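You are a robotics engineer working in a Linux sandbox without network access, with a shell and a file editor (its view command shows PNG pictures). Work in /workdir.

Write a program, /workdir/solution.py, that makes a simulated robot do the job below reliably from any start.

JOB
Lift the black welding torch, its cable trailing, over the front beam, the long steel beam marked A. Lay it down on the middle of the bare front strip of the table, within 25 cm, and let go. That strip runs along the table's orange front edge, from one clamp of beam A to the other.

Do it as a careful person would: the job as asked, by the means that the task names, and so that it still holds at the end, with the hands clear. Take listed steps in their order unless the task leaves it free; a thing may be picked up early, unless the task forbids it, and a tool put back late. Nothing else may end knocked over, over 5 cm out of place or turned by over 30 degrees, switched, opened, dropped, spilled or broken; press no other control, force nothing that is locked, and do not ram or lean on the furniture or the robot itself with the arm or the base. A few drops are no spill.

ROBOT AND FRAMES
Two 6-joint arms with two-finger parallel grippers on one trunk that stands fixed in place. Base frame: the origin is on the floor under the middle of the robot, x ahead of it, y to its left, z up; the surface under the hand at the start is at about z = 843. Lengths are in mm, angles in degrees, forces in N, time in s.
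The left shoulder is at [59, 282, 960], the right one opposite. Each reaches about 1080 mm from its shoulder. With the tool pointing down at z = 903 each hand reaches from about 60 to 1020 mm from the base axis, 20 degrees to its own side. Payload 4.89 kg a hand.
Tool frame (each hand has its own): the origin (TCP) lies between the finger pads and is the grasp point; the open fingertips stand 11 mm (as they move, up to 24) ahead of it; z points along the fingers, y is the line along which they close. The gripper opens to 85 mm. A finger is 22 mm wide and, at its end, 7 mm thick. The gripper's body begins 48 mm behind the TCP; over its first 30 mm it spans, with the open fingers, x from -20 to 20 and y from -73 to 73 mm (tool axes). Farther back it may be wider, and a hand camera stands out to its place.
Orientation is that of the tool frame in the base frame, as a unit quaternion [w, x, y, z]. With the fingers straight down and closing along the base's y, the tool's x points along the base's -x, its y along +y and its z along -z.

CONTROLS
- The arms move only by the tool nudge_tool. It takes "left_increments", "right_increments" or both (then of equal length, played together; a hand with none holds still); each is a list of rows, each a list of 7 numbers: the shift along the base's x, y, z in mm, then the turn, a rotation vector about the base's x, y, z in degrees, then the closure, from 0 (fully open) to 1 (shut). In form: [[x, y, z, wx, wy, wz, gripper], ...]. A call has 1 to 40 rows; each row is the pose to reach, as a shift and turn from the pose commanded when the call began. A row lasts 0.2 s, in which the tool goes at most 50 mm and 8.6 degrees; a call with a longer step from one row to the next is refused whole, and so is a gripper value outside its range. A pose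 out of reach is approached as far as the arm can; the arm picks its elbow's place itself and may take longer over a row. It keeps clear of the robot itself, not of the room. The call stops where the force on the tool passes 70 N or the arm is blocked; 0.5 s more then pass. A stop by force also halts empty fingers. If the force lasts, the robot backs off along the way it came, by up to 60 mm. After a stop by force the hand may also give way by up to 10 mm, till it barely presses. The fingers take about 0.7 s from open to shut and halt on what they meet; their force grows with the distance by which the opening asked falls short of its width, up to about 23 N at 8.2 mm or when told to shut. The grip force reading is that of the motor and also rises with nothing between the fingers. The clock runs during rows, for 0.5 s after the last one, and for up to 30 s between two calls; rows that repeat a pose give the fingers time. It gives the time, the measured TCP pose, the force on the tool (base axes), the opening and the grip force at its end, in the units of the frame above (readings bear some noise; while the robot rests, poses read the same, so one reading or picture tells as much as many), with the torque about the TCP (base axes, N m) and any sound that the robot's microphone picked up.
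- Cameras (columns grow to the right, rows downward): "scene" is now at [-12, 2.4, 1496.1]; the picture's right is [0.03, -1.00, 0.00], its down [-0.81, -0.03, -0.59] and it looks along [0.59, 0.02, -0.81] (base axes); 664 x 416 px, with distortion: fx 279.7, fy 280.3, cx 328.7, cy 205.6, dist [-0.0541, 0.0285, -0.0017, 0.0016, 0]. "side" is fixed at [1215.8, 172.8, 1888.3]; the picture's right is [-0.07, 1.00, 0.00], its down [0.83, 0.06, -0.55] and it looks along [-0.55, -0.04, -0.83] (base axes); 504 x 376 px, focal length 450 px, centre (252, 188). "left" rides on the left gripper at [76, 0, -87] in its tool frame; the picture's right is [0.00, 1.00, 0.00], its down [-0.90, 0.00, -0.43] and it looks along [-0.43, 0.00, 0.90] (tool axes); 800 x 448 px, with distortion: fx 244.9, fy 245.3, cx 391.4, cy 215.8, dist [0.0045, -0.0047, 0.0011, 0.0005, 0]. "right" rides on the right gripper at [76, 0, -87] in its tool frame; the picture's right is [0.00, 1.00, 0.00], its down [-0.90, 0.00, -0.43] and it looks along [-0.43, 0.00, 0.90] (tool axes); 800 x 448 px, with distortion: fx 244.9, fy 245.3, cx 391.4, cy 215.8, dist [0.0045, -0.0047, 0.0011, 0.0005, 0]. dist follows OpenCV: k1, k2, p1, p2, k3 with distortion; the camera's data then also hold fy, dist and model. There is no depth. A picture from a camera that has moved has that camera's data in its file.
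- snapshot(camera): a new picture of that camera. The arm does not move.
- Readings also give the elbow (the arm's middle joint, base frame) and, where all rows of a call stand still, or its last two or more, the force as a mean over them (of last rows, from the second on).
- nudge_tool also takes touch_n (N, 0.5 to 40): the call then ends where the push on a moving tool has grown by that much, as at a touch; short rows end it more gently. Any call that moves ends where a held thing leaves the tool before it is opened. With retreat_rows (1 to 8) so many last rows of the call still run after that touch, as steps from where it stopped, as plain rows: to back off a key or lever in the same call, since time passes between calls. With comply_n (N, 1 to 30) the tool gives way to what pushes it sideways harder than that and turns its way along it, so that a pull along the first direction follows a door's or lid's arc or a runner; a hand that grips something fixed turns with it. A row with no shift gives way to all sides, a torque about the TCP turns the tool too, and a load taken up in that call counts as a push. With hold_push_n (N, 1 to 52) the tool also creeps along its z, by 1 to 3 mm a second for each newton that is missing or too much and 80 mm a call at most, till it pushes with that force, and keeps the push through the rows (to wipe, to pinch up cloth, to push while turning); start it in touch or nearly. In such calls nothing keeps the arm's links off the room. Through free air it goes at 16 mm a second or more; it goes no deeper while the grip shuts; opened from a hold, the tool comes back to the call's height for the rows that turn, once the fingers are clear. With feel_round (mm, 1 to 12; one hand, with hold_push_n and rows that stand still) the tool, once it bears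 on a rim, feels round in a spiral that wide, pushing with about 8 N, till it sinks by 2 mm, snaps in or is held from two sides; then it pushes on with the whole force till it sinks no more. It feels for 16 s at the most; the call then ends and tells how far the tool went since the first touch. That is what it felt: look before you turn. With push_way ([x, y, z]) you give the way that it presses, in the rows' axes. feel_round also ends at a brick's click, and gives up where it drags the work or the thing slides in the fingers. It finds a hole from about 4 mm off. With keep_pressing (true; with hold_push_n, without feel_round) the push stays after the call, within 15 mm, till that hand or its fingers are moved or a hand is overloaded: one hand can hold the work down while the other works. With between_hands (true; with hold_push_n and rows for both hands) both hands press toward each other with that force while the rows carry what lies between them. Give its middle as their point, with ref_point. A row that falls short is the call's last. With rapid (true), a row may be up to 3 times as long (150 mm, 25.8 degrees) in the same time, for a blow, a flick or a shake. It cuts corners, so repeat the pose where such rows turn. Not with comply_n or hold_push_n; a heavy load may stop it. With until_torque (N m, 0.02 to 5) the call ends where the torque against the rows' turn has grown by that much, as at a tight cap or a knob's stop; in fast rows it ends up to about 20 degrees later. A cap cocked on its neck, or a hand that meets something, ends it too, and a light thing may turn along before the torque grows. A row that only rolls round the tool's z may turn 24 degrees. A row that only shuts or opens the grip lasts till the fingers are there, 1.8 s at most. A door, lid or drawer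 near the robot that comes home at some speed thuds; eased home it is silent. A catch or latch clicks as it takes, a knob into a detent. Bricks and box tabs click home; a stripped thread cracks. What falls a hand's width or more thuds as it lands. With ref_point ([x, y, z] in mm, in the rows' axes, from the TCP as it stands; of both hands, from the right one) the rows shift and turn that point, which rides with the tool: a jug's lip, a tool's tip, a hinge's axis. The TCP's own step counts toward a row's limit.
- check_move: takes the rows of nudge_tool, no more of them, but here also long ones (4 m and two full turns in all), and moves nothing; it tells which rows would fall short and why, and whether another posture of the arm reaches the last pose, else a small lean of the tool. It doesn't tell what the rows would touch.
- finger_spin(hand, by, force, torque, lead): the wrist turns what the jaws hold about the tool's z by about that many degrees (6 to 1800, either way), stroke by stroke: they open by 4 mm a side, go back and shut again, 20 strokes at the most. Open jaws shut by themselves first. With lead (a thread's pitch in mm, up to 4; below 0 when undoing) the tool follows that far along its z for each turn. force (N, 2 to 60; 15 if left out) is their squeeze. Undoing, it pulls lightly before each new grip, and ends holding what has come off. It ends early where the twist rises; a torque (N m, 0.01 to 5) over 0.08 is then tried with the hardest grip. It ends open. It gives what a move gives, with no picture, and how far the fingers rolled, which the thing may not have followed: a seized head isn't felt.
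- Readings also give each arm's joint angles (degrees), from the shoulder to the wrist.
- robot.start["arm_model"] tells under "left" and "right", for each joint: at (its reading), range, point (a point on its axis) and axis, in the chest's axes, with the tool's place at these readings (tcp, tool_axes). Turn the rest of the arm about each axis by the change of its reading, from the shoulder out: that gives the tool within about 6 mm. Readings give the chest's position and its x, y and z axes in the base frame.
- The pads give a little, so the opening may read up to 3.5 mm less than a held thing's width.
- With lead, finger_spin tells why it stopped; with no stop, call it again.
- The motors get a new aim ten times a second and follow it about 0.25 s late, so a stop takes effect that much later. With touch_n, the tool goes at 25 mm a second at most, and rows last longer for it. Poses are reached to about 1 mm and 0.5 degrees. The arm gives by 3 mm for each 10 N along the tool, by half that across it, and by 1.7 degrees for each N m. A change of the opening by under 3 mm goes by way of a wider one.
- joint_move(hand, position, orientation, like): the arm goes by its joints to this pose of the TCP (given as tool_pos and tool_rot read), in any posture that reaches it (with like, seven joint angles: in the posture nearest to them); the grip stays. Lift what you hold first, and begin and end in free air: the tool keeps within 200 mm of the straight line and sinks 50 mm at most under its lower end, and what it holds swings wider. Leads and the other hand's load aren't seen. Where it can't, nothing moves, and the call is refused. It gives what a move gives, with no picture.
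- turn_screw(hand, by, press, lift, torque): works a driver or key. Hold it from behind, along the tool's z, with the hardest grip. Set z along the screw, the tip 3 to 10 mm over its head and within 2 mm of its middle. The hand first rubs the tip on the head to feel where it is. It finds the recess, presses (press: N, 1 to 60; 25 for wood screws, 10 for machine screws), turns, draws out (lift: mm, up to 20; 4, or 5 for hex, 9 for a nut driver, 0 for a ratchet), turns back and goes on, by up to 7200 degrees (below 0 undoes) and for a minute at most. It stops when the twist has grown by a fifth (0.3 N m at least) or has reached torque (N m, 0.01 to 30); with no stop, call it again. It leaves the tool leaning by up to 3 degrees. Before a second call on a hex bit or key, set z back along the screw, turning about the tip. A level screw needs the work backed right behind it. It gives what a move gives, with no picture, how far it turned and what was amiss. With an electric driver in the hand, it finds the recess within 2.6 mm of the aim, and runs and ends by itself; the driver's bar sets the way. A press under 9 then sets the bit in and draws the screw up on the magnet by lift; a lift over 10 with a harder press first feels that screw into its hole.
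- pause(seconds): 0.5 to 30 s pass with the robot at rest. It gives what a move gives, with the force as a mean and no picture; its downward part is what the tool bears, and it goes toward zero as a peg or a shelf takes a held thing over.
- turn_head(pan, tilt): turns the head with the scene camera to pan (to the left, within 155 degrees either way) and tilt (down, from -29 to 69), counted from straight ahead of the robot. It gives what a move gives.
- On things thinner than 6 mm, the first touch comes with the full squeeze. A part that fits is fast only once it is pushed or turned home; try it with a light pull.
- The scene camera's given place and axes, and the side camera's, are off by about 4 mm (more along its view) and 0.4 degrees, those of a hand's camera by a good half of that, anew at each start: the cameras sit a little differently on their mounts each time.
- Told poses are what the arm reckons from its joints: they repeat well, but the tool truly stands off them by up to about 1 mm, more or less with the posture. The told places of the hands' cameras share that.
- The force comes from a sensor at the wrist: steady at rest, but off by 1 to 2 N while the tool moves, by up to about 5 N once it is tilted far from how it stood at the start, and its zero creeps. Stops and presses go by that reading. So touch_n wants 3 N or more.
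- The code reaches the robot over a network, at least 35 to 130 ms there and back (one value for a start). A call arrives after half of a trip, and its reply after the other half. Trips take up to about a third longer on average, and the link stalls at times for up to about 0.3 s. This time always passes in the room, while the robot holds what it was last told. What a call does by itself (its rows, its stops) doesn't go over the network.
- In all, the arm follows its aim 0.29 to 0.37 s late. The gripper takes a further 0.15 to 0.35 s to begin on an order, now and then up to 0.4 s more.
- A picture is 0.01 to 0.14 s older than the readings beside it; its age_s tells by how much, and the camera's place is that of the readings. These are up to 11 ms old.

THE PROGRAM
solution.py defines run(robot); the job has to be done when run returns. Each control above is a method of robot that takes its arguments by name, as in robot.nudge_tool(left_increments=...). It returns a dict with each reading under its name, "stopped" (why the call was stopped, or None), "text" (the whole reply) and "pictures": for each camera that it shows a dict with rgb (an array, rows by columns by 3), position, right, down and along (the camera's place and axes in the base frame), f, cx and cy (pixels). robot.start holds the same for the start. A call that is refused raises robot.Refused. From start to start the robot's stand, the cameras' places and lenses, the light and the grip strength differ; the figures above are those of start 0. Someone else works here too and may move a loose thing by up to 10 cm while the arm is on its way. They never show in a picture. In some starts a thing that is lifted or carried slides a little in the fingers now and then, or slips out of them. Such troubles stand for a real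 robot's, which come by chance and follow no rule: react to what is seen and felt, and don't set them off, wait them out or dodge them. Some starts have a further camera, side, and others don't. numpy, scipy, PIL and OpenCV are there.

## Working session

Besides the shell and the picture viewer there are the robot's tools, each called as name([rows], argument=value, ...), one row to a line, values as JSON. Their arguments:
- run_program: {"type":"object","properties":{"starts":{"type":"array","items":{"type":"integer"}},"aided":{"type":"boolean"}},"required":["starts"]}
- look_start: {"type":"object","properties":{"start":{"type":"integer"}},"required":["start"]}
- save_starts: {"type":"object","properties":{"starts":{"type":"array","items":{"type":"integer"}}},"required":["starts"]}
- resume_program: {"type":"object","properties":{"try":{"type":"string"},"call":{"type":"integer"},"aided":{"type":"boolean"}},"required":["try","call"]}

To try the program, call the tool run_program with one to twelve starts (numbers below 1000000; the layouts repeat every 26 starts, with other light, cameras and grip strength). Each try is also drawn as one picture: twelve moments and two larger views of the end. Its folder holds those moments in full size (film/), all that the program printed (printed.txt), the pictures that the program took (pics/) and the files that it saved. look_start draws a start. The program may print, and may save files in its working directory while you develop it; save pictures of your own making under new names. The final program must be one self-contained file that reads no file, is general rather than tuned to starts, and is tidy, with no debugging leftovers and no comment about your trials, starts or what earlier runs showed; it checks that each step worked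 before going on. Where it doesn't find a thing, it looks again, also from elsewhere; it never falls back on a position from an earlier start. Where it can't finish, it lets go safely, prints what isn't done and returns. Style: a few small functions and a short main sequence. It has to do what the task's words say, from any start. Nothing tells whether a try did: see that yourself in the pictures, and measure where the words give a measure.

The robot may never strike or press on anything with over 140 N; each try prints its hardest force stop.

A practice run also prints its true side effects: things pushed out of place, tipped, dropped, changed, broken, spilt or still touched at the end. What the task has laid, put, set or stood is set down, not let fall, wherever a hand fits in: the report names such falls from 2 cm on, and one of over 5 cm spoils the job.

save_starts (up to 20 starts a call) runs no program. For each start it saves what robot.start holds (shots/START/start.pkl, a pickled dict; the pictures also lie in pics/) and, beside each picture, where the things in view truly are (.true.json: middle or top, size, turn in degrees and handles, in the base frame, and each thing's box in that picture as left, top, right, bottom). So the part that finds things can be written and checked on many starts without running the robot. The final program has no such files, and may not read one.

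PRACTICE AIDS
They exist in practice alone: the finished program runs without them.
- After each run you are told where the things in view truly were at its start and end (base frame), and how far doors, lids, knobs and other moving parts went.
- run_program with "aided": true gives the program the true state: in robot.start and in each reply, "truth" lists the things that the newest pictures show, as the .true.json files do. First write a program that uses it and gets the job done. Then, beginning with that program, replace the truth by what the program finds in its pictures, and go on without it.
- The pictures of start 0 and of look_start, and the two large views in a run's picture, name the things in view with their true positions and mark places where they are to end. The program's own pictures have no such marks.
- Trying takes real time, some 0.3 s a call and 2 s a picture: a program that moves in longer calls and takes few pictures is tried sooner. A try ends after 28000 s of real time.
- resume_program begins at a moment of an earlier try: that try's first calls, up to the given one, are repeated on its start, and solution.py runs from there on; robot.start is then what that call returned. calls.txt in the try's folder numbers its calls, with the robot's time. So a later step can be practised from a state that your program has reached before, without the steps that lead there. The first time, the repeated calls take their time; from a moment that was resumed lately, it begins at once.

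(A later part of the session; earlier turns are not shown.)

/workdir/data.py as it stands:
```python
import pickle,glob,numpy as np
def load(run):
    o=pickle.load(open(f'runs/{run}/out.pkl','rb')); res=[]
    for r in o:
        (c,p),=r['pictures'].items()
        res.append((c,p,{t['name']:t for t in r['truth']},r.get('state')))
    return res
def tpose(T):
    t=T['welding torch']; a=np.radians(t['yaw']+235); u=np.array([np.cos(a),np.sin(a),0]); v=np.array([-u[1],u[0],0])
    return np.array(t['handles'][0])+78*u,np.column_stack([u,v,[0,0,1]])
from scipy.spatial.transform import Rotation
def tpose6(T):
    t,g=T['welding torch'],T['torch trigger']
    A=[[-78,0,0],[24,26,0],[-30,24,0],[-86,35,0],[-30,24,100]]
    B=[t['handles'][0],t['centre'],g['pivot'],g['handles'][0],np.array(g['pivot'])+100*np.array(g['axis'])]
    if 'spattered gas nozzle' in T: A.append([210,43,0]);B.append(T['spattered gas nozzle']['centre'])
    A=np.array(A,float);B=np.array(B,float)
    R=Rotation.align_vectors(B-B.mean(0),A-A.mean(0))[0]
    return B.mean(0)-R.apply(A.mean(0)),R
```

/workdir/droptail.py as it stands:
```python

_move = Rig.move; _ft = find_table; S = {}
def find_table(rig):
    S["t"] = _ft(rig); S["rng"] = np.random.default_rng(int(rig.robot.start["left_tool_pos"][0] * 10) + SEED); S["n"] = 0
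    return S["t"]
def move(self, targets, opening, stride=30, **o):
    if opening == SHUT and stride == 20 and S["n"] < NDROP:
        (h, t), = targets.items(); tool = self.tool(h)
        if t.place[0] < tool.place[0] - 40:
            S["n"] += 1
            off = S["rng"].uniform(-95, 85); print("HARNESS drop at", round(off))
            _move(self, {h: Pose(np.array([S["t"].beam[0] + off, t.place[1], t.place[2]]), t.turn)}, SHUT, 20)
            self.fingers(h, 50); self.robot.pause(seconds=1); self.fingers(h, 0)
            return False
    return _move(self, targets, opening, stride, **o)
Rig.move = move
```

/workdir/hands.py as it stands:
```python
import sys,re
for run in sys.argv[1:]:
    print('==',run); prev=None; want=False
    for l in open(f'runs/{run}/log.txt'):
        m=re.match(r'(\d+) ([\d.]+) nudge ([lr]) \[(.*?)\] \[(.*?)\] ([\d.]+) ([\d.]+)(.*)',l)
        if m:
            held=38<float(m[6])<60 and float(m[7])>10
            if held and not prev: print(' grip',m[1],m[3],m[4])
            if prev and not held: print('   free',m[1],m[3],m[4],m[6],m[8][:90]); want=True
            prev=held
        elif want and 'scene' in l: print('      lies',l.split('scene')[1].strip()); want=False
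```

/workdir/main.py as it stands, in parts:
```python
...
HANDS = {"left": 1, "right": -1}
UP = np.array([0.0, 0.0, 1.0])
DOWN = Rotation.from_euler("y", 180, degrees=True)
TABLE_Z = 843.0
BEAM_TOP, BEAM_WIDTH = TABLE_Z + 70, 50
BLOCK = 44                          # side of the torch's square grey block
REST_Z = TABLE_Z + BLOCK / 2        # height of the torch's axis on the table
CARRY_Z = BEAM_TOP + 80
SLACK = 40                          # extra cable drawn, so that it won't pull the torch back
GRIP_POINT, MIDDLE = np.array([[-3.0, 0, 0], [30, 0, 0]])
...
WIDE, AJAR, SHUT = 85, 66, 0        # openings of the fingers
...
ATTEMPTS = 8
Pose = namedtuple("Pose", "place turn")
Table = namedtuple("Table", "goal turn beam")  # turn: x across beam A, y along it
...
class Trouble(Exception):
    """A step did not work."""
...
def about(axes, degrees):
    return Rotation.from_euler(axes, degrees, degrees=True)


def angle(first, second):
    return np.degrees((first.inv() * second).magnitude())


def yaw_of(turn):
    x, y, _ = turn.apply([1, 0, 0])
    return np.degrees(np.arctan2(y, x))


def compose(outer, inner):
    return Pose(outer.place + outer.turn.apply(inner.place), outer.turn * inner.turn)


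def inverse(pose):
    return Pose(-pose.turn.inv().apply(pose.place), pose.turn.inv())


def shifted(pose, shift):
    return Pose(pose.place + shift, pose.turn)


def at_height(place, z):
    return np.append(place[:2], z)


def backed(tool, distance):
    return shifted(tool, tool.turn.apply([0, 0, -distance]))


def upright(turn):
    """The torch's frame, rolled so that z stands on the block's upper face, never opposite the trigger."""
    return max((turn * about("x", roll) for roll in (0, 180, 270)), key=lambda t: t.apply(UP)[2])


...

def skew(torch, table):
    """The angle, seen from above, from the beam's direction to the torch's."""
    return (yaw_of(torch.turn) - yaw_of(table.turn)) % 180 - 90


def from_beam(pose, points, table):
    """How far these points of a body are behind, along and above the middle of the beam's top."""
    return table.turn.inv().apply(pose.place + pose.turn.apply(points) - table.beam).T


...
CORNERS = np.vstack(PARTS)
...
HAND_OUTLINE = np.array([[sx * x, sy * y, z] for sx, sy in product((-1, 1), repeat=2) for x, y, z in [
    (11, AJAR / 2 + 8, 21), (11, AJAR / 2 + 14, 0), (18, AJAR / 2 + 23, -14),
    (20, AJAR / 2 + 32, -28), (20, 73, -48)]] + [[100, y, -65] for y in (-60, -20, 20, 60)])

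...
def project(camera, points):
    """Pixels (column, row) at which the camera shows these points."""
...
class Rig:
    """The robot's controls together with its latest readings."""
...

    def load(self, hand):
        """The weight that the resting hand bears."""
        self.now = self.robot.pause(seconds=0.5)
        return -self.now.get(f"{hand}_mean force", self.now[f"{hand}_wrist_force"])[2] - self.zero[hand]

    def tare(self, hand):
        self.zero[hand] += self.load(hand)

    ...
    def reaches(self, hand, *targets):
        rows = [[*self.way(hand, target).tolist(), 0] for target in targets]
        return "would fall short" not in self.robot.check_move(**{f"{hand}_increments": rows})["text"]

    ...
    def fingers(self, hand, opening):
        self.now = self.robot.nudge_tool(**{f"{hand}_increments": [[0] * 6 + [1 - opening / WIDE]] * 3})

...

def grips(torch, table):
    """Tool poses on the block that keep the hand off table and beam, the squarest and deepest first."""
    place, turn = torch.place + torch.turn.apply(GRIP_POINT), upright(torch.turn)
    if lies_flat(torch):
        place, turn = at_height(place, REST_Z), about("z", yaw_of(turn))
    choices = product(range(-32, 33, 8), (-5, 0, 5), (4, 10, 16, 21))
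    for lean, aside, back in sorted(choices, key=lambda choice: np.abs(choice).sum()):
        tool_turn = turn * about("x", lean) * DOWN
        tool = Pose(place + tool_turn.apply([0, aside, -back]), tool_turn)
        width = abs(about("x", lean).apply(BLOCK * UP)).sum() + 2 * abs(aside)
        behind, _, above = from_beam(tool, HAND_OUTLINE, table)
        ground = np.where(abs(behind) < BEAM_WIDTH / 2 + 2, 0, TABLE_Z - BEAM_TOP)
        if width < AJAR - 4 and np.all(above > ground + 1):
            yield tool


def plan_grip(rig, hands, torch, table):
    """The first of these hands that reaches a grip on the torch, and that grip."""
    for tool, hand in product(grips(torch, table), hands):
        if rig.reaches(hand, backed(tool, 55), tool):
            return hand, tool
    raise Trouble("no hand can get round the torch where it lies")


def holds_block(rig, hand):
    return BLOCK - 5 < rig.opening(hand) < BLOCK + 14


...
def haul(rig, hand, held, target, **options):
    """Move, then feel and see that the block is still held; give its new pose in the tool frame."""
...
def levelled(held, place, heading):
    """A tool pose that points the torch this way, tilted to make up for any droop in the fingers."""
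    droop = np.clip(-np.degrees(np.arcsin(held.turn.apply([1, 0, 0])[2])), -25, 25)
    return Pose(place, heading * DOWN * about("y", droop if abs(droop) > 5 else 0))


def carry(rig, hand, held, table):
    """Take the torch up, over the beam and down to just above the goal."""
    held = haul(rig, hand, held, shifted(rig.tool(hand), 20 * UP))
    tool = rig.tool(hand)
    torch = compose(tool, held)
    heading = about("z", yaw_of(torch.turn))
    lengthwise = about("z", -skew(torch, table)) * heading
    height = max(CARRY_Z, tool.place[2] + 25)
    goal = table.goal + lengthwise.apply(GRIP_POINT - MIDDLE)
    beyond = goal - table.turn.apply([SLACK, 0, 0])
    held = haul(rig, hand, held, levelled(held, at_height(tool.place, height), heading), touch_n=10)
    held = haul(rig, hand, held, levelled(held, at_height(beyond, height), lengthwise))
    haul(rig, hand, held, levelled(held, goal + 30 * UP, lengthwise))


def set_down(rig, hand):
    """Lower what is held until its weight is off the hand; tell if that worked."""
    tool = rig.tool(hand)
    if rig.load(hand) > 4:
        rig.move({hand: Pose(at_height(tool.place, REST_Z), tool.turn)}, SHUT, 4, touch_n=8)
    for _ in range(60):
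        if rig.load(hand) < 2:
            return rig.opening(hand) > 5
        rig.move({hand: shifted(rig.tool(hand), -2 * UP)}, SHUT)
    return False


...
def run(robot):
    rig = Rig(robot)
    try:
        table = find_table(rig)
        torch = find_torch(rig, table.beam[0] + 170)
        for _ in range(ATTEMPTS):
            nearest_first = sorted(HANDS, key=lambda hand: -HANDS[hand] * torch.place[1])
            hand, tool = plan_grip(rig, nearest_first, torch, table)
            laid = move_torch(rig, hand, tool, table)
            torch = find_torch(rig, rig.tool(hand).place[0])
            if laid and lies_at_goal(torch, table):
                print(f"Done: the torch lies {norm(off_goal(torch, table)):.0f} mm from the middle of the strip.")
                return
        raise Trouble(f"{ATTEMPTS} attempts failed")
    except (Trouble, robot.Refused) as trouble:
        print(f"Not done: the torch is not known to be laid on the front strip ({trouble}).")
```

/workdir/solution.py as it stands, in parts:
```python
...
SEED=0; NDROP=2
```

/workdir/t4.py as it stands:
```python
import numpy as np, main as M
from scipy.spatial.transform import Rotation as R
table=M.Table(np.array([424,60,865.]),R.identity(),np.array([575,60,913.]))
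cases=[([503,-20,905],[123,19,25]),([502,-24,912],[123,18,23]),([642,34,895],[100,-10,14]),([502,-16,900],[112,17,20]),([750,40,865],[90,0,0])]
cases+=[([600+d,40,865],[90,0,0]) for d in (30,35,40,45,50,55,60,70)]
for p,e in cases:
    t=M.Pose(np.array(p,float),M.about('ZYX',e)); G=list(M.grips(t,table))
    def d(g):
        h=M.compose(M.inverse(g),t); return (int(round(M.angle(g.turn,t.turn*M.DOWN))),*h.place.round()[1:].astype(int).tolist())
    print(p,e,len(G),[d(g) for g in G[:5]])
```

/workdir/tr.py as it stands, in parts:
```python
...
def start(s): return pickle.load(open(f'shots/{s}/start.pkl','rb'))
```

```bash
cd /workdir; cat > t5.py <<'E'
import data,numpy as np,cv2,main as M
from scipy.spatial.transform import Rotation as R
ims=[]
for run,i,own,oth in (('009_start1',6,1,0),('009_start1',15,1,0),('009_start2',6,0,1),('009_start5',49,1,0)):
    D=data.load(run); po=D[i+own][1]; p=D[i+oth][1]
    A=np.array([[0,1,0],[-.9,0,-.43],[-.43,0,.9]]); B=np.array([po['right'],po['down'],po['along']])
    r=R.align_vectors(B,A)[0]; tcp=np.array(po['position'])-r.apply([76,0,-87])
    new=np.array([[sx*x,sy*y,z] for sx in(-1,1) for sy in (-1,1) for x,y,z in [(11,41,21),(11,47,0),(14,50,-17),(14,64,-29),(20,68,-48)]])
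    px=M.project(p,tcp+r.apply(new)); c=px.mean(0).astype(int)
    im=cv2.copyMakeBorder(np.asarray(p['rgb']),100,100,100,100,cv2.BORDER_CONSTANT)[c[1]+20:c[1]+180,c[0]+20:c[0]+180]
    im=cv2.resize((255*(im/255.)**.6).astype(np.uint8),None,fx=4,fy=4,interpolation=cv2.INTER_CUBIC)
    for q in px: cv2.circle(im,tuple(((q-c+80.5)*4).astype(int).tolist()),3,(0,255,0),-1)
    ims.append(im)
cv2.imwrite('v/a.png',np.vstack([np.hstack(ims[:2]),np.hstack(ims[2:])])[...,::-1])
E
python t5.py
```

```text
(no output)
```

View /workdir/v/a.png

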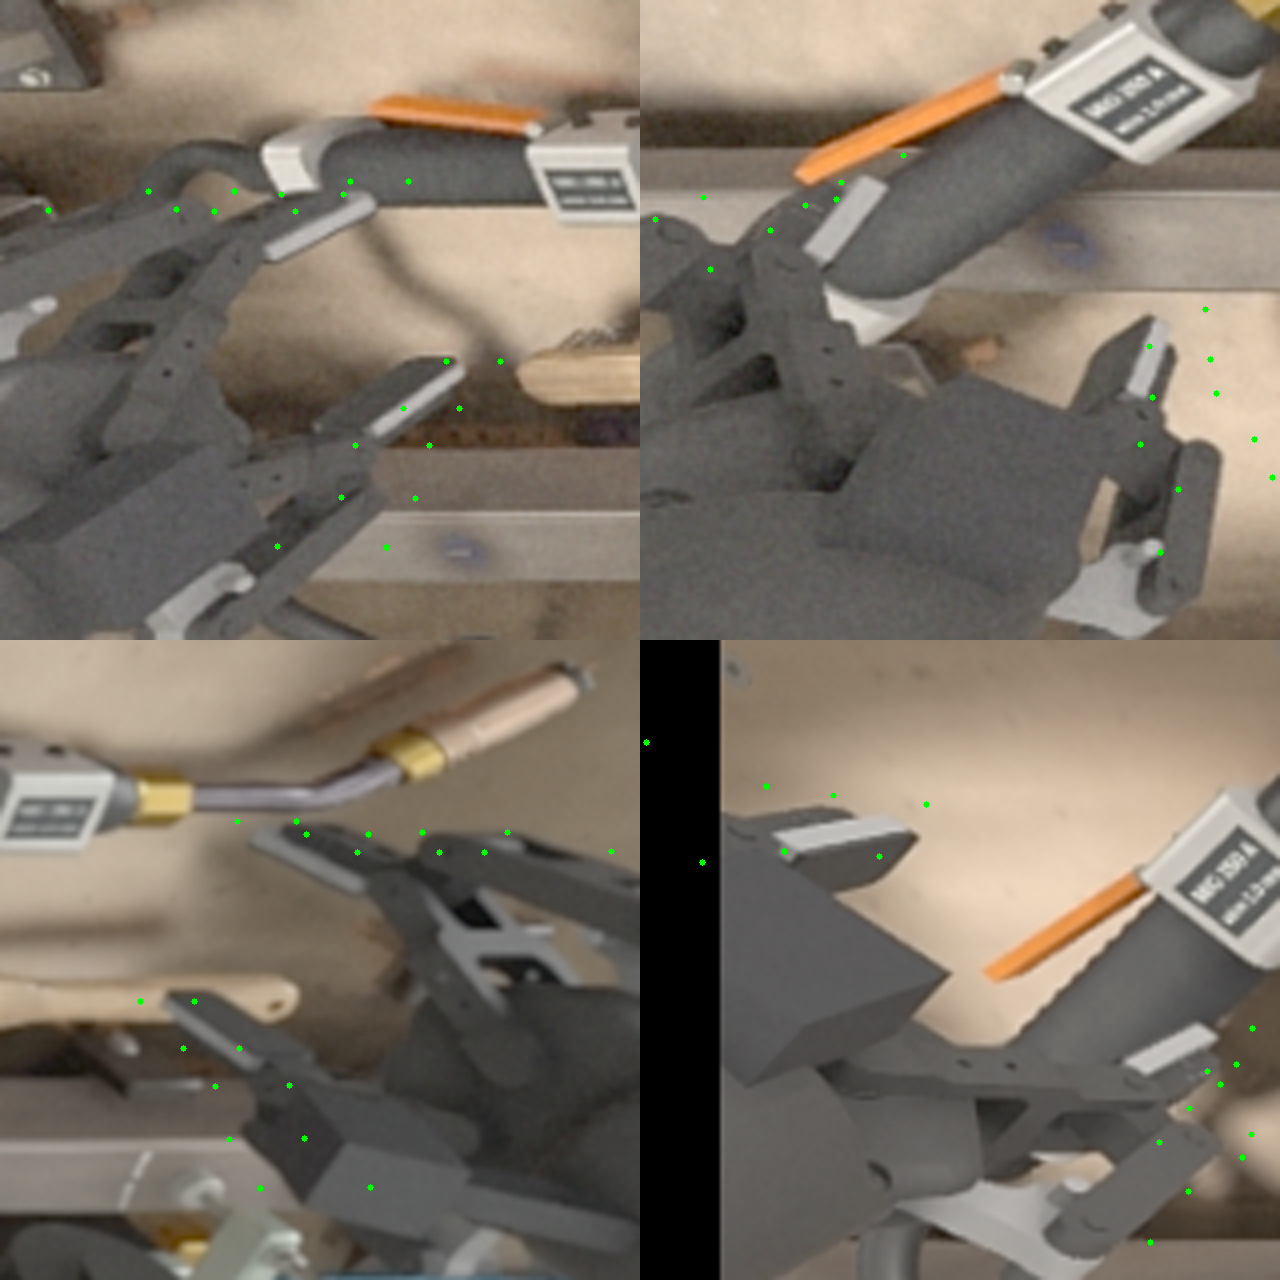

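```bash
cd /workdir; cat > pt.py <<'E'
s=open('main.py').read()
def rep(a,b):
    global s
    assert s.count(a)==1,(s.count(a),a)
    s=s.replace(a,b); open('main.py','w').write(s)
def between(a,b,new):
    global s
    i=s.index(a); j=s.index(b,i); s=s[:i]+new+s[j:]; open('main.py','w').write(s)
E
cat > patch2.py <<'E'
from pt import *
rep('''(18, AJAR / 2 + 23, -14),
    (20, AJAR / 2 + 32, -28), (20, 73, -48)]]''','''(14, AJAR / 2 + 17, -17),
    (14, AJAR / 2 + 31, -29), (20, 68, -48)]]''')
between('def upright','def skew','''def faces(torch):
    """Frames with z on each face of the block but the one opposite the trigger, the uppermost first."""
    return sorted((torch.turn * about("x", roll) for roll in (0, 180, 270)), key=lambda t: -t.apply(UP)[2])


def lies_flat(torch):
    return abs(torch.place[2] - REST_Z) < 12 and faces(torch)[0].apply(UP)[2] > 0.99


''')
between('def grips','def holds_block','''def grips(torch, table):
    """Tool poses on the block that keep the hand off table and beam, the squarest and deepest first."""
    place, tops = torch.place + torch.turn.apply(GRIP_POINT), faces(torch)
    if lies_flat(torch):
        place, tops = at_height(place, REST_Z), [about("z", yaw_of(torch.turn))]
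    offsets = sorted(product(range(-32, 33, 8), (-5, 0, 5), (4, 10, 16, 21)), key=partial(norm, ord=1))
    for top, (lean, aside, back) in product(tops, offsets):
        turn = top * about("x", lean) * DOWN
        tool = Pose(place + turn.apply([0, aside, -back]), turn)
        width = abs(about("x", lean).apply(BLOCK * UP)).sum() + 2 * abs(aside)
        behind, _, above = from_beam(tool, HAND_OUTLINE, table)
        ground = np.where(abs(behind) < BEAM_WIDTH / 2 + 2, 0, TABLE_Z - BEAM_TOP)
        if width < AJAR - 4 and turn.apply(UP)[2] < -0.6 and np.all(above > ground + 1):
            yield tool


def plan_grip(rig, hands, torch, table):
    """The first of these hands that reaches a grip on the torch, and that grip."""
    for hand, tool in product(hands, grips(torch, table)):
        if rig.reaches(hand, backed(tool, 55), tool):
            return hand, tool
    raise Trouble("no hand can get round the torch where it lies")


''')
between('    def load(','    def tare','''    def load(self, hand):
        """The weight that the hand bears."""
        return -self.now[f"{hand}_wrist_force"][2] - self.zero[hand]

''')
rep('''        for _ in range(ATTEMPTS):
            nearest_first = sorted(HANDS, key=lambda hand: -HANDS[hand] * torch.place[1])
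''','''        nearest_first = sorted(HANDS, key=lambda hand: -HANDS[hand] * torch.place[1])
        for _ in range(ATTEMPTS):
''')
E
python patch2.py; cat > t6.py <<'E'
import data,numpy as np,main as M,glob,os
from scipy.spatial.transform import Rotation as R
for p in sorted(glob.glob('runs/00[589]*/out.pkl')):
    run=p.split('/')[1]; s=int(run.split('start')[1]); bx=625 if s%3==0 else 575
    table=M.Table(np.array([bx-151,60,865.]),R.identity(),np.array([bx,60,913.]))
    seen=[]
    for c,pic,T,_ in data.load(run):
        if c!='scene' or 'torch trigger' not in T or 'welding torch' not in T: continue
        t=M.Pose(*data.tpose6(T))
        if any(np.linalg.norm(t.place-q)<4 for q in seen) or abs(t.place[0]-bx)>130: continue
        seen.append(t.place); G=list(M.grips(t,table))
        def d(g):
            h=M.compose(M.inverse(g),t); return (int(round(M.angle(g.turn,t.turn*M.DOWN))),*h.place.round()[1:].astype(int).tolist())
        print(run,(t.place-[bx,0,0]).round(),t.turn.as_euler('ZYX',degrees=True).round(),len(G),[d(g) for g in G[:3]])
E
python t6.py; (cat main.py logtail.py; echo '_pg=plan_grip
def plan_grip(rig,hands,torch,table): return _pg(rig,["left"],torch,table)') > solution.py
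```

```text
005_start4 [  5. -16. 939.] [135. -11.  -0.] 47 [(0, 0, 4), (0, 5, 4), (0, -5, 4)]
005_start5 [-10.  33. 937.] [131.  -5.  -0.] 50 [(0, 0, 4), (0, 5, 4), (0, -5, 4)]
005_start6 [-86.  21. 907.] [148.  20.  33.] 66 [(0, 0, 4), (0, 5, 4), (0, -5, 4)]
005_start7 [-67. -10. 900.] [111.  17.  23.] 11 [(74, 0, 4), (74, 0, 10), (66, 0, 4)]
008_start1 [-72. -20. 905.] [123.  19.  25.] 26 [(8, -5, 4), (8, -5, 10), (8, 0, 21)]
008_start3 [-79.  25. 898.] [120.  19.  48.] 50 [(90, 0, 4), (90, 5, 4), (90, -5, 4)]
008_start3 [-96.   9. 870.] [100.   6.   9.] 23 [(0, -5, 4), (8, 0, 4), (0, -5, 10)]
008_start7 [-18. -18. 937.] [132.  -4.   0.] 49 [(0, 0, 4), (0, 5, 4), (0, -5, 4)]
008_start7 [-73. -16. 900.] [112.  17.  20.] 21 [(8, -5, 4), (8, -5, 10), (8, 0, 21)]
009_start0 [-74.  38. 902.] [119.  18.  25.] 25 [(8, -5, 10), (24, 0, 4), (8, -5, 16)]
009_start0 [ -1.  37. 938.] [135.  -9.  -0.] 46 [(0, 0, 4), (0, 5, 4), (0, -5, 4)]
009_start1 [-73. -20. 904.] [121.  19.  25.] 26 [(0, -5, 16), (8, -5, 10), (8, 0, 21)]
009_start2 [ 69.  35. 892.] [100. -10.   9.] 22 [(0, 5, 4), (0, 5, 10), (0, 0, 16)]
009_start2 [-27.  34. 936.] [136.  -4.   0.] 48 [(0, 0, 4), (0, 5, 4), (0, -5, 4)]
009_start5 [ 80.  42. 897.] [118. -11.  -7.] 46 [(0, 0, 4), (0, 5, 4), (0, 0, 10)]
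009_start5 [ 72.  41. 892.] [103. -10.   8.] 29 [(0, 5, 4), (0, 5, 10), (0, 0, 16)]
009_start5 [ 83.  46. 892.] [111. -10.   7.] 52 [(0, 0, 4), (0, 5, 4), (0, -5, 4)]
009_start7 [-16. -18. 936.] [129.  -4.  -0.] 49 [(0, 0, 4), (0, 5, 4), (0, -5, 4)]
009_start7 [-61.  -8. 900.] [106.  17.  27.] 9 [(74, 0, 4), (74, 0, 10), (74, 0, 16)]
```

resume_program(try="009_start5", call=137, aided=true)

```text
start 5: the program ran to its end; ended at 254 s after 38 calls; force stops 0; side effects: torch was dropped, not set down; welding torch was let fall 6 cm into its place; picture: runs/010_start5/film.png
truly, at the start (base frame, mm): welding torch middle [724.0, 64.0, 865.0], turned -145.0 degrees; fixture table front strip top [418.0, 80.0, 843.0], turned -90.0 degrees; spattered gas nozzle middle [707.0, 250.0, 865.0], turned -145.0 degrees; steel beam middle [575.0, 135.0, 888.0], turned -90.0 degrees; tee joint test piece middle [850.0, 550.0, 865.0], turned -87.0 degrees; torch trigger middle [721.0, -27.0, 865.0], turned to -0.0 degrees (shut 0.0, open 9.0); front left clamp arm middle [530.0, 750.0, 951.0], turned to -0.4 degrees (shut -6.0, open 95.0); short square tube middle [740.0, 710.0, 878.0], turned -90.0 degrees; front right clamp arm middle [530.0, -630.0, 951.0], turned to -0.4 degrees (shut -6.0, open 95.0); short square tube middle [780.0, -460.0, 878.0], turned -90.0 degrees
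truly, at the end (base frame, mm): welding torch middle [398.0, 60.0, 865.0], turned -145.0 degrees; fixture table front strip top [418.0, 80.0, 843.0], turned -90.0 degrees; front right clamp arm middle [530.0, -630.0, 951.0], turned to -0.4 degrees (shut -6.0, open 95.0); spattered gas nozzle middle [381.0, 247.0, 863.0], turned -146.0 degrees; steel beam middle [575.0, 135.0, 888.0], turned -90.0 degrees
truly, parts that move: torch trigger turns from 0 (shut) to 9 (open) degrees: -0 at the start, -0 to -0 on the way, -0 at the end; front left clamp arm turns from -6 (shut) to 95 (open) degrees: -0.4 at the start, -0.4 to -0.4 on the way, -0.4 at the end; front right clamp arm turns from -6 (shut) to 95 (open) degrees: -0.4 at the start, -0.4 to -0.4 on the way, -0.4 at the end; middle right clamp arm turns from -6 (shut) to 95 (open) degrees: -0.7 at the start, -0.7 to -0.7 on the way, -0.7 at the end; back centre clamp arm turns from -6 (shut) to 95 (open) degrees: -0.4 at the start, -0.4 to -0.4 on the way, -0.4 at the end
Done: the torch lies 9 mm from the middle of the strip.
```

```bash
cd /workdir; cat > patch3.py <<'E'
from pt import *
between('def carry(','def set_down','''def carry(rig, hand, held, table):
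    """Take the torch over the beam, bring it down once it is past, and go on low to the goal."""
    held = haul(rig, hand, held, shifted(rig.tool(hand), 20 * UP))
    tool = rig.tool(hand)
    torch = compose(tool, held)
    heading = about("z", yaw_of(torch.turn))
    lengthwise = about("z", -skew(torch, table)) * heading
    forward = table.turn.apply([-1, 0, 0])
    goal = table.goal + lengthwise.apply(GRIP_POINT - MIDDLE) + 35 * UP
    route = [goal + SLACK * forward, goal]
    if from_beam(torch, CORNERS, table)[0].max() > -BEAM_WIDTH / 2:
        height = max(CARRY_Z, tool.place[2] + 25)
        past_beam = goal + ((table.beam - goal) @ forward + PAST_BEAM) * forward
        route = [at_height(past_beam, height), past_beam, *route]
        held = haul(rig, hand, held, levelled(held, at_height(tool.place, height), heading), touch_n=10)
    for place in route:
        held = haul(rig, hand, held, levelled(held, place, lengthwise))


''')
rep('''SLACK = 40 ''','''PAST_BEAM = BEAM_WIDTH / 2 + 65     # from here on, the shut hand clears the beam
SLACK = 40 ''')
E
python patch3.py; (cat main.py logtail.py droptail.py; echo "SEED=0; NDROP=2") > solution.py
```

```text
(no output)
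```

run_program(starts=[7,4,6,8], aided=true)

```text
start 7: the program ran to its end; ended at 101 s after 65 calls; force stops 0; side effects: torch was dropped, not set down; welding torch was let fall 8 cm into its place; picture: runs/011_start7/film.png
truly, at the start (base frame, mm): welding torch middle [724.0, 14.0, 865.0], turned -145.0 degrees; fixture table front strip top [418.0, 30.0, 843.0], turned -90.0 degrees; steel beam middle [575.0, 85.0, 888.0], turned -90.0 degrees; torch trigger middle [721.0, -77.0, 865.0], turned to -0.0 degrees (shut 0.0, open 9.0); spattered gas nozzle middle [707.0, 200.0, 865.0], turned -145.0 degrees
truly, at the end (base frame, mm): welding torch middle [487.0, 11.0, 865.0], turned -146.0 degrees; fixture table front strip top [418.0, 30.0, 843.0], turned -90.0 degrees; spattered gas nozzle middle [474.0, 198.0, 854.0], turned -146.0 degrees; front right clamp arm middle [530.0, -680.0, 951.0], turned to -0.4 degrees (shut -6.0, open 95.0); front left clamp arm middle [530.0, 700.0, 951.0], turned to -0.4 degrees (shut -6.0, open 95.0); steel beam middle [575.0, 85.0, 888.0], turned -90.0 degrees; torch trigger middle [483.0, -79.0, 872.0], turned to -0.0 degrees (shut 0.0, open 9.0)
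truly, parts that move: torch trigger turns from 0 (shut) to 9 (open) degrees: -0 at the start, -0 to -0 on the way, -0 at the end; front right clamp arm turns from -6 (shut) to 95 (open) degrees: -0.4 at the start, -0.4 to -0.4 on the way, -0.4 at the end; front left clamp arm turns from -6 (shut) to 95 (open) degrees: -0.4 at the start, -0.4 to -0.4 on the way, -0.4 at the end; back centre clamp arm turns from -6 (shut) to 95 (open) degrees: -0.4 at the start, -0.4 to -0.4 on the way, -0.4 at the end
HARNESS drop at -15
Setback: the carry ended early: None
HARNESS drop at -52
Setback: the carry ended early: None
Not done: the torch is not known to be laid on the front strip (no hand can get round the torch where it lies).

start 4: the program ran to its end; ended at 169 s after 112 calls; force stops 0; side effects: none; picture: runs/011_start4/film.png
truly, at the start (base frame, mm): welding torch middle [724.0, 14.0, 865.0], turned -145.0 degrees; fixture table front strip top [418.0, 30.0, 843.0], turned -90.0 degrees; spattered gas nozzle middle [707.0, 200.0, 865.0], turned -145.0 degrees; steel beam middle [575.0, 85.0, 888.0], turned -90.0 degrees; torch trigger middle [721.0, -77.0, 865.0], turned to -0.0 degrees (shut 0.0, open 9.0); short square tube middle [780.0, -510.0, 878.0], turned -90.0 degrees; wire brush middle [865.0, 30.0, 863.0], turned -88.0 degrees; tee joint test piece middle [850.0, 500.0, 865.0], turned -87.0 degrees; back centre clamp arm middle [995.0, 120.0, 951.0], turned to -0.4 degrees (shut -6.0, open 95.0)
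truly, at the end (base frame, mm): welding torch middle [362.0, -7.0, 865.0], turned -128.0 degrees; fixture table front strip top [418.0, 30.0, 843.0], turned -90.0 degrees; front right clamp arm middle [530.0, -680.0, 951.0], turned to -0.4 degrees (shut -6.0, open 95.0); front left clamp arm middle [530.0, 700.0, 951.0], turned to -0.4 degrees (shut -6.0, open 95.0); spattered gas nozzle middle [292.0, 166.0, 863.0], turned -128.0 degrees; steel beam middle [575.0, 85.0, 888.0], turned -90.0 degrees; torch trigger middle [386.0, -95.0, 865.0], turned to -0.0 degrees (shut 0.0, open 9.0)
truly, parts that move: torch trigger turns from 0 (shut) to 9 (open) degrees: -0 at the start, -0 to -0 on the way, -0 at the end; back centre clamp arm turns from -6 (shut) to 95 (open) degrees: -0.4 at the start, -0.4 to -0.4 on the way, -0.4 at the end; front right clamp arm turns from -6 (shut) to 95 (open) degrees: -0.4 at the start, -0.4 to -0.4 on the way, -0.4 at the end; front left clamp arm turns from -6 (shut) to 95 (open) degrees: -0.4 at the start, -0.4 to -0.4 on the way, -0.4 at the end
HARNESS drop at 5
Setback: the carry ended early: None
HARNESS drop at -46
Setback: the carry ended early: None
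Setback: the carry ended early: stopped in row 3 (right hand): the held thing left the tool; the commanded pose is now the measured one
Done: the torch lies 38 mm from the middle of the strip.

start 6: the program ran to its end; ended at 135 s after 92 calls; force stops 1, the hardest at 70 N; side effects: none; picture: runs/011_start6/film.png
truly, at the start (base frame, mm): welding torch middle [774.0, 64.0, 865.0], turned -145.0 degrees; fixture table front strip top [468.0, 80.0, 843.0], turned -90.0 degrees; steel beam middle [625.0, 135.0, 888.0], turned -90.0 degrees; short square tube middle [830.0, -460.0, 878.0], turned -90.0 degrees; front right clamp arm middle [580.0, -630.0, 951.0], turned to -0.4 degrees (shut -6.0, open 95.0); torch trigger middle [771.0, -27.0, 865.0], turned to -0.0 degrees (shut 0.0, open 9.0); spattered gas nozzle middle [757.0, 250.0, 865.0], turned -145.0 degrees; middle right clamp arm middle [830.0, -674.0, 949.0], turned to -0.7 degrees (shut -6.0, open 95.0)
truly, at the end (base frame, mm): welding torch middle [442.0, 68.0, 865.0], turned -144.0 degrees; fixture table front strip top [468.0, 80.0, 843.0], turned -90.0 degrees; spattered gas nozzle middle [424.0, 254.0, 866.0], turned -146.0 degrees; front right clamp arm middle [580.0, -630.0, 951.0], turned to -0.4 degrees (shut -6.0, open 95.0); steel beam middle [625.0, 135.0, 888.0], turned -90.0 degrees; front clamp lever middle [266.0, -484.0, 810.0], turned to 40.0 degrees (shut -40.0, open 40.0)
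truly, parts that move: front right clamp arm turns from -6 (shut) to 95 (open) degrees: -0.4 at the start, -0.4 to -0.4 on the way, -0.4 at the end; torch trigger turns from 0 (shut) to 9 (open) degrees: -0 at the start, -0 to -0 on the way, -0 at the end; middle right clamp arm turns from -6 (shut) to 95 (open) degrees: -0.7 at the start, -0.7 to -0.7 on the way, -0.7 at the end; front left clamp arm turns from -6 (shut) to 95 (open) degrees: -0.4 at the start, -0.4 to -0.4 on the way, -0.4 at the end; back centre clamp arm turns from -6 (shut) to 95 (open) degrees: -0.4 at the start, -0.4 to -0.4 on the way, -0.4 at the end; front clamp lever turns from -40 (shut) to 40 (open) degrees: 40 at the start, 40 to 40 on the way, 40 at the end
HARNESS drop at -30
Setback: the carry ended early: None
HARNESS drop at 35
Setback: the carry ended early: None
Done: the torch lies 6 mm from the middle of the strip.

start 8: the program ran to its end; ended at 122 s after 86 calls; force stops 0; side effects: none; picture: runs/011_start8/film.png
truly, at the start (base frame, mm): welding torch middle [724.0, 64.0, 865.0], turned -145.0 degrees; fixture table front strip top [418.0, 80.0, 843.0], turned -90.0 degrees; spattered gas nozzle middle [707.0, 250.0, 865.0], turned -145.0 degrees; steel beam middle [575.0, 135.0, 888.0], turned -90.0 degrees; torch trigger middle [721.0, -27.0, 865.0], turned to -0.0 degrees (shut 0.0, open 9.0); tee joint test piece middle [850.0, 550.0, 865.0], turned -87.0 degrees; back centre clamp arm middle [995.0, 170.0, 951.0], turned to -0.4 degrees (shut -6.0, open 95.0); wire brush middle [865.0, 80.0, 863.0], turned -88.0 degrees; short square tube middle [780.0, -460.0, 878.0], turned -90.0 degrees; front right clamp arm middle [530.0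, -630.0, 951.0], turned to -0.4 degrees (shut -6.0, open 95.0); steel beam middle [950.0, 80.0, 888.0], turned -90.0 degrees; short square tube middle [740.0, 710.0, 878.0], turned -90.0 degrees
truly, at the end (base frame, mm): welding torch middle [398.0, 58.0, 865.0], turned -145.0 degrees; fixture table front strip top [418.0, 80.0, 843.0], turned -90.0 degrees; front right clamp arm middle [530.0, -630.0, 951.0], turned to -0.4 degrees (shut -6.0, open 95.0); spattered gas nozzle middle [380.0, 244.0, 866.0], turned -145.0 degrees; steel beam middle [575.0, 135.0, 888.0], turned -90.0 degrees
truly, parts that move: torch trigger turns from 0 (shut) to 9 (open) degrees: -0 at the start, -0 to -0 on the way, -0 at the end; back centre clamp arm turns from -6 (shut) to 95 (open) degrees: -0.4 at the start, -0.4 to -0.4 on the way, -0.4 at the end; front right clamp arm turns from -6 (shut) to 95 (open) degrees: -0.4 at the start, -0.4 to -0.4 on the way, -0.4 at the end; middle right clamp arm turns from -6 (shut) to 95 (open) degrees: -0.7 at the start, -0.7 to -0.7 on the way, -0.7 at the end; front left clamp arm turns from -6 (shut) to 95 (open) degrees: -0.4 at the start, -0.4 to -0.4 on the way, -0.4 at the end
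HARNESS drop at -65
Setback: the carry ended early: None
HARNESS drop at -82
Setback: the carry ended early: None
Done: the torch lies 5 mm from the middle of the strip.
```

```bash
cd /workdir; python hands.py 011_start4 011_start6 011_start8 011_start7; tail -16 runs/011_start7/log.txt | cut -c1-190; echo; tail -32 runs/011_start4/log.txt | cut -c1-190; echo; grep -B12 -A8 -i "passe\|70 N\|limit" runs/011_start6/log.txt | cut -c1-190
```

```text
== 011_start4
 grip 20 r 749.9, -12.9, 869.1
   free 26 r 576.2, -27.9, 993.0 49.5   thud 
      lies ([[624.0, -90.0, 927.0]], -104.0, [0.09, -0.1, 0.99])
 grip 46 r 574.6, -34.3, 944.3
   free 52 r 525.8, -26.8, 993.0 49.5   thud 
      lies ([[535.0, -94.0, 923.0]], -131.0, [0.32, 0.4, 0.86])
 grip 72 r 504.9, -23.6, 904.6
   free 74 r 502.5, -24.2, 914.1 65.7    
      lies ([[535.0, -94.0, 924.0]], -129.0, [0.51, 0.45, 0.73])
 grip 91 r 505.0, -26.7, 903.9
   free 106 r 422.6, -27.1, 875.9 66.0    
      lies ([[417.0, -98.0, 865.0]], -128.0, [0.0, 0.0, 1.0])
== 011_start6
 grip 20 l 798.8, 38.5, 869.3
   free 26 l 593.7, 41.1, 993.4 49.7    
      lies ([[585.0, -29.0, 923.0]], -128.0, None)
 grip 46 l 553.3, 41.4, 904.0
   free 56 l 560.2, 40.6, 898.2 49.7    
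 grip 58 l 560.3, 40.7, 898.4
   free 59 l 553.1, 40.3, 895.6 63.4    
      lies ([[558.0, -37.0, 888.0]], -135.0, None)
 grip 76 l 541.5, 38.6, 888.0
   free 86 l 472.1, 42.0, 892.1 66.2    
      lies ([[470.0, -35.0, 865.0]], -144.0, None)
== 011_start8
 grip 20 l 750.7, 38.1, 869.4
   free 26 l 509.8, 31.2, 992.8 50.4   thud 
      lies ([[505.0, -58.0, 883.0]], -136.0, None)
 grip 46 l 492.7, 19.2, 882.4
   free 50 l 494.9, 30.5, 901.7 50.0    
 grip 52 l 495.3, 30.4, 902.4
   free 53 l 494.3, 30.4, 901.5 66.4    
      lies ([[500.0, -48.0, 875.0]], -141.0, None)
 grip 70 l 495.6, 28.4, 886.9
   free 80 l 425.1, 30.7, 885.1 65.7    
      lies ([[426.0, -44.0, 865.0]], -145.0, None)
== 011_start7
 grip 20 r 751.0, -13.6, 869.2
   free 26 r 558.7, -13.9, 993.6 50.8    
      lies ([[558.0, -58.0, 937.0]], -89.0, [-0.02, 0.63, 0.78])
 grip 46 r 495.3, -23.2, 912.7
   free 56 r 510.8, -14.4, 897.5 49.3    
 grip 58 r 513.2, -14.0, 898.8
   free 59 r 504.5, -14.1, 895.2 61.5    
      lies ([[512.0, -91.0, 872.0]], -146.0, [0.02, 0.07, 1.0])
50    snap 20 right ([[564.0, -58.0, 989.0]], -82.0, [-0.01, 0.0, 1.0])
51 75.6 nudge r [484.0, -13.5, 992.6] [2.0, 0.1, -10.4] 44.1 36.5   
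52    snap 21 right ([[485.0, -89.0, 988.0]], -144.0, [0.0, 0.0, 1.0])
53 77.8 nudge r [484.4, -13.9, 901.4] [2.3, -0.5, -7.8] 44.1 36.1   
54    snap 22 right ([[484.0, -90.0, 898.0]], -145.0, [-0.01, 0.01, 1.0])
55 79.5 nudge r [513.5, -14.2, 898.7] [-24.3, -1.5, -5.3] 44.1 36.4   
56 82.2 nudge r [510.8, -14.4, 897.5] [-9.84, -0.91, -4.25] 49.3 0.0   
57 83.9 pause  [510.7, -14.4, 897.5] [-9.86, -1.46, -1.99] 49.3 0.0   
58 86.2 nudge r [513.2, -14.0, 898.8] [-3.97, -0.47, -0.52] 44.4 36.6   
59 92.3 nudge r [504.5, -14.1, 895.2] [-25.89, -1.51, -2.59] 61.5 0.1   
60 94.2 nudge r [521.4, -13.8, 958.8] [0.2, -0.1, -0.5] 65.5 0.0   
61 95.9 nudge r [521.0, -14.0, 1063.0] [-0.2, -0.6, -0.4] 65.5 0.0   
62 100.4 nudge lr [459.4, 380.4, 1198.0] [-0.1, -0.6, 0.0] 85.3 0.1   
63    snap 23 left ([[512.0, -91.0, 872.0]], -146.0, [0.02, 0.07, 1.0])
64    snap 24 right ([[512.0, -91.0, 872.0]], -146.0, [0.02, 0.07, 1.0])
65    snap 25 scene ([[512.0, -91.0, 872.0]], -146.0, [0.02, 0.07, 1.0])

81    check ['right'] every row is in reach
82 128.8 nudge r [418.8, -29.1, 990.9] [3.9, 0.6, 2.4] 66.3 0.0   
83    snap 31 left ([[535.0, -94.0, 924.0]], -129.0, [0.51, 0.45, 0.73])
84    snap 32 right ([[535.0, -94.0, 924.0]], -129.0, [0.51, 0.45, 0.73])
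85    snap 33 scene ([[535.0, -94.0, 924.0]], -129.0, [0.51, 0.45, 0.73])
86    check ['right'] every row is in reach
87 132.6 nudge r [461.7, -32.1, 938.0] [3.5, -0.2, 2.3] 66.3 0.1   
88 135.7 nudge r [505.3, -26.9, 904.6] [3.5, 0.9, 2.1] 66.3 0.1   
89    snap 34 right ([[535.0, -94.0, 924.0]], -129.0, [0.51, 0.45, 0.73])
90 137.2 nudge r [504.9, -26.9, 903.8] [3.8, 1.0, 2.0] 66.3 0.0   
91 139.1 nudge r [505.0, -26.7, 903.9] [3.83, 0.36, 2.33] 43.9 23.0   
92 140.4 nudge r [505.7, -26.1, 923.4] [5.2, 0.3, -8.1] 43.9 22.3   
93    snap 35 right ([[536.0, -93.0, 943.0]], -128.0, [0.51, 0.45, 0.74])
94 144.6 nudge r [505.0, -26.5, 993.6] [3.2, 0.7, -10.0] 43.9 22.8   
95    snap 36 right ([[532.0, -97.0, 981.0]], -70.0, [0.94, 0.35, 0.01])
96 146.8 nudge r [483.0, -26.3, 993.3] [3.8, 0.5, -10.6] 43.9 23.4   
97    snap 37 right ([[483.0, -102.0, 980.0]], -91.0, [1.0, 0.0, 0.01])
98 149.0 nudge r [480.9, -27.7, 899.4] [1.9, 1.1, -7.3] 43.9 22.7   
99    snap 38 right ([[481.0, -100.0, 902.0]], -89.0, [1.0, 0.0, -0.01])
100 151.3 nudge r [383.0, -26.9, 900.2] [3.6, -0.5, -7.6] 43.9 23.0   
101    snap 39 right ([[384.0, -99.0, 893.0]], -89.0, [1.0, 0.01, 0.0])
102 153.2 nudge r [421.8, -26.9, 899.9] [-0.7, 0.3, -7.7] 43.9 22.5   
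103    snap 40 right ([[422.0, -99.0, 891.0]], -89.0, [1.0, 0.0, -0.02])
104 155.9 nudge r [422.8, -27.1, 875.8] [0.1, 0.1, -4.9] 43.9 23.0 stopped in row 8 (right hand): the force on the tool changed by as muc  
105 157.1 nudge r [422.7, -27.1, 875.8] [3.2, -0.3, -1.1] 43.9 22.4   
106 159.8 nudge r [422.6, -27.1, 875.9] [-0.26, -0.51, -0.35] 66.0 0.3   
107 161.9 nudge r [422.2, -35.5, 932.8] [0.9, 0.3, -0.1] 65.7 0.1   
108 163.8 nudge r [422.8, -36.1, 1063.7] [0.8, -0.4, 0.3] 65.7 0.1   
109 168.5 nudge lr [460.0, 380.0, 1198.0] [0.6, -0.1, -0.2] 85.1 0.1   
110    snap 41 left ([[417.0, -98.0, 865.0]], -128.0, [0.0, 0.0, 1.0])
111    snap 42 right ([[417.0, -98.0, 865.0]], -128.0, [0.0, 0.0, 1.0])
112    snap 43 scene ([[417.0, -98.0, 865.0]], -128.0, [0.0, 0.0, 1.0])

43 63.0 nudge l [555.1, 40.3, 905.5] [-0.9, -0.6, -0.3] 66.2 0.1   
44    snap 18 left ([[585.0, -29.0, 923.0]], -128.0, [0.35, 0.42, 0.84])
45 64.5 nudge l [553.9, 41.3, 904.3] [-1.0, -0.7, -0.9] 66.2 0.1   
46 66.8 nudge l [553.3, 41.4, 904.0] [-4.32, -0.2, -0.54] 52.6 28.8   
47 68.8 nudge l [554.9, 41.6, 922.2] [-2.2, 0.0, -9.1] 43.9 31.3   
48    snap 19 left ([[597.0, -27.0, 933.0]], -120.0, [0.58, 0.45, 0.68])
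49 73.0 nudge l [554.5, 41.6, 995.6] [1.6, 0.0, -10.3] 43.9 31.2   
50    snap 20 left ([[583.0, -31.0, 976.0]], -69.0, [0.93, 0.36, 0.0])
51 75.3 nudge l [533.0, 41.2, 992.5] [1.9, 0.6, -9.9] 43.9 31.5   
52    snap 21 left ([[534.0, -37.0, 973.0]], -90.0, [1.0, 0.0, 0.01])
53 77.7 nudge l [532.9, 40.9, 900.4] [0.7, 0.6, -6.4] 43.9 30.7   
54    snap 22 left ([[532.0, -36.0, 896.0]], -91.0, [1.0, -0.01, 0.0])
55 79.5 nudge l [563.1, 41.1, 900.6] [-3.0, 1.2, -4.4] 43.9 30.6 stopped in row 5 (left hand): the force on the tool passed its limit a  
56 81.2 nudge l [560.2, 40.6, 898.2] [-7.41, 0.25, -5.58] 49.7 0.0   
57 82.8 pause  [560.2, 40.7, 898.2] [-10.04, 0.21, -5.39] 49.7 0.0   
58 84.6 nudge l [560.3, 40.7, 898.4] [-10.4, 0.97, 0.31] 49.7 30.3   
59 86.8 nudge l [553.1, 40.3, 895.6] [-17.05, 1.05, -3.8] 63.4 0.1   
60 88.7 nudge l [564.0, 40.8, 960.1] [-0.1, -0.2, -0.2] 65.9 0.0   
61 90.4 nudge l [563.9, 40.9, 1063.7] [-0.1, 0.2, -0.3] 65.9 0.1   
62 95.0 nudge lr [460.1, 380.0, 1197.6] [-0.9, -0.3, -0.1] 85.3 0.1   
63    snap 23 left ([[558.0, -37.0, 888.0]], -135.0, None)
```

```bash
cd /workdir; python t4.py | tail -8; cat > droptail.py <<'E'

_move = Rig.move; _ft = find_table; S = {}
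def find_table(rig):
    S["t"] = _ft(rig); S["rng"] = np.random.default_rng(int(rig.robot.start["left_tool_pos"][0] * 10) + SEED); S["n"] = 0
    return S["t"]
def move(self, targets, opening, stride=30, **o):
    if opening == SHUT and stride == 20 and S["n"] < NDROP:
        (h, t), = targets.items(); tool = self.tool(h)
        if t.place[2] > 980 and tool.place[2] > 985:
            S["n"] += 1
            off = S["rng"].uniform(*RANGE); print("HARNESS drop at", round(off))
            _move(self, {h: Pose(np.array([S["t"].beam[0] + off, t.place[1], t.place[2]]), t.turn)}, SHUT, 20)
            self.fingers(h, 49); self.robot.pause(seconds=1); self.fingers(h, 0)
            return False
    return _move(self, targets, opening, stride, **o)
Rig.move = move
E
(cat main.py logtail.py) > solution.py
```

```text
[630, 40, 865] [90, 0, 0] 0 []
[635, 40, 865] [90, 0, 0] 0 []
[640, 40, 865] [90, 0, 0] 1 [(24, 0, 21)]
[645, 40, 865] [90, 0, 0] 5 [(8, 5, 16), (16, 0, 16), (8, 5, 21), (16, 0, 21), (24, 0, 21)]
[650, 40, 865] [90, 0, 0] 8 [(8, 0, 16), (0, 5, 21), (8, 5, 16), (8, 0, 21), (16, 0, 16)]
[655, 40, 865] [90, 0, 0] 12 [(0, 0, 21), (8, 5, 10), (8, 0, 16), (0, 5, 21), (8, 5, 16)]
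[660, 40, 865] [90, 0, 0] 14 [(8, 0, 10), (0, 0, 21), (8, 5, 10), (8, 0, 16), (0, 5, 21)]
[670, 40, 865] [90, 0, 0] 23 [(0, 0, 4), (0, 5, 4), (0, 0, 10), (0, 5, 10), (0, 0, 16)]
```

resume_program(try="008_start5", call=93, aided=true)

```text
start 5: the program ran to its end; ended at 191 s after 43 calls; force stops 0; side effects: none; picture: runs/012_start5/film.png
truly, at the start (base frame, mm): welding torch middle [724.0, 64.0, 865.0], turned -145.0 degrees; fixture table front strip top [418.0, 80.0, 843.0], turned -90.0 degrees; spattered gas nozzle middle [707.0, 250.0, 865.0], turned -145.0 degrees; steel beam middle [575.0, 135.0, 888.0], turned -90.0 degrees; tee joint test piece middle [850.0, 550.0, 865.0], turned -87.0 degrees; torch trigger middle [721.0, -27.0, 865.0], turned to -0.0 degrees (shut 0.0, open 9.0); front left clamp arm middle [530.0, 750.0, 951.0], turned to -0.4 degrees (shut -6.0, open 95.0); short square tube middle [740.0, 710.0, 878.0], turned -90.0 degrees; front right clamp arm middle [530.0, -630.0, 951.0], turned to -0.4 degrees (shut -6.0, open 95.0); short square tube middle [780.0, -460.0, 878.0], turned -90.0 degrees
truly, at the end (base frame, mm): welding torch middle [397.0, 59.0, 865.0], turned -142.0 degrees; fixture table front strip top [418.0, 80.0, 843.0], turned -90.0 degrees; front right clamp arm middle [530.0, -630.0, 951.0], turned to -0.4 degrees (shut -6.0, open 95.0); spattered gas nozzle middle [372.0, 245.0, 864.0], turned -143.0 degrees; steel beam middle [575.0, 135.0, 888.0], turned -90.0 degrees; front left clamp arm middle [530.0, 750.0, 951.0], turned to -0.4 degrees (shut -6.0, open 95.0)
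truly, parts that move: torch trigger turns from 0 (shut) to 9 (open) degrees: -0 at the start, -0 to -0 on the way, -0 at the end; front left clamp arm turns from -6 (shut) to 95 (open) degrees: -0.4 at the start, -0.4 to -0.4 on the way, -0.4 at the end; front right clamp arm turns from -6 (shut) to 95 (open) degrees: -0.4 at the start, -0.4 to -0.4 on the way, -0.4 at the end; middle right clamp arm turns from -6 (shut) to 95 (open) degrees: -0.7 at the start, -0.7 to -0.7 on the way, -0.7 at the end; back centre clamp arm turns from -6 (shut) to 95 (open) degrees: -0.4 at the start, -0.4 to -0.4 on the way, -0.4 at the end
Done: the torch lies 7 mm from the middle of the strip.
```

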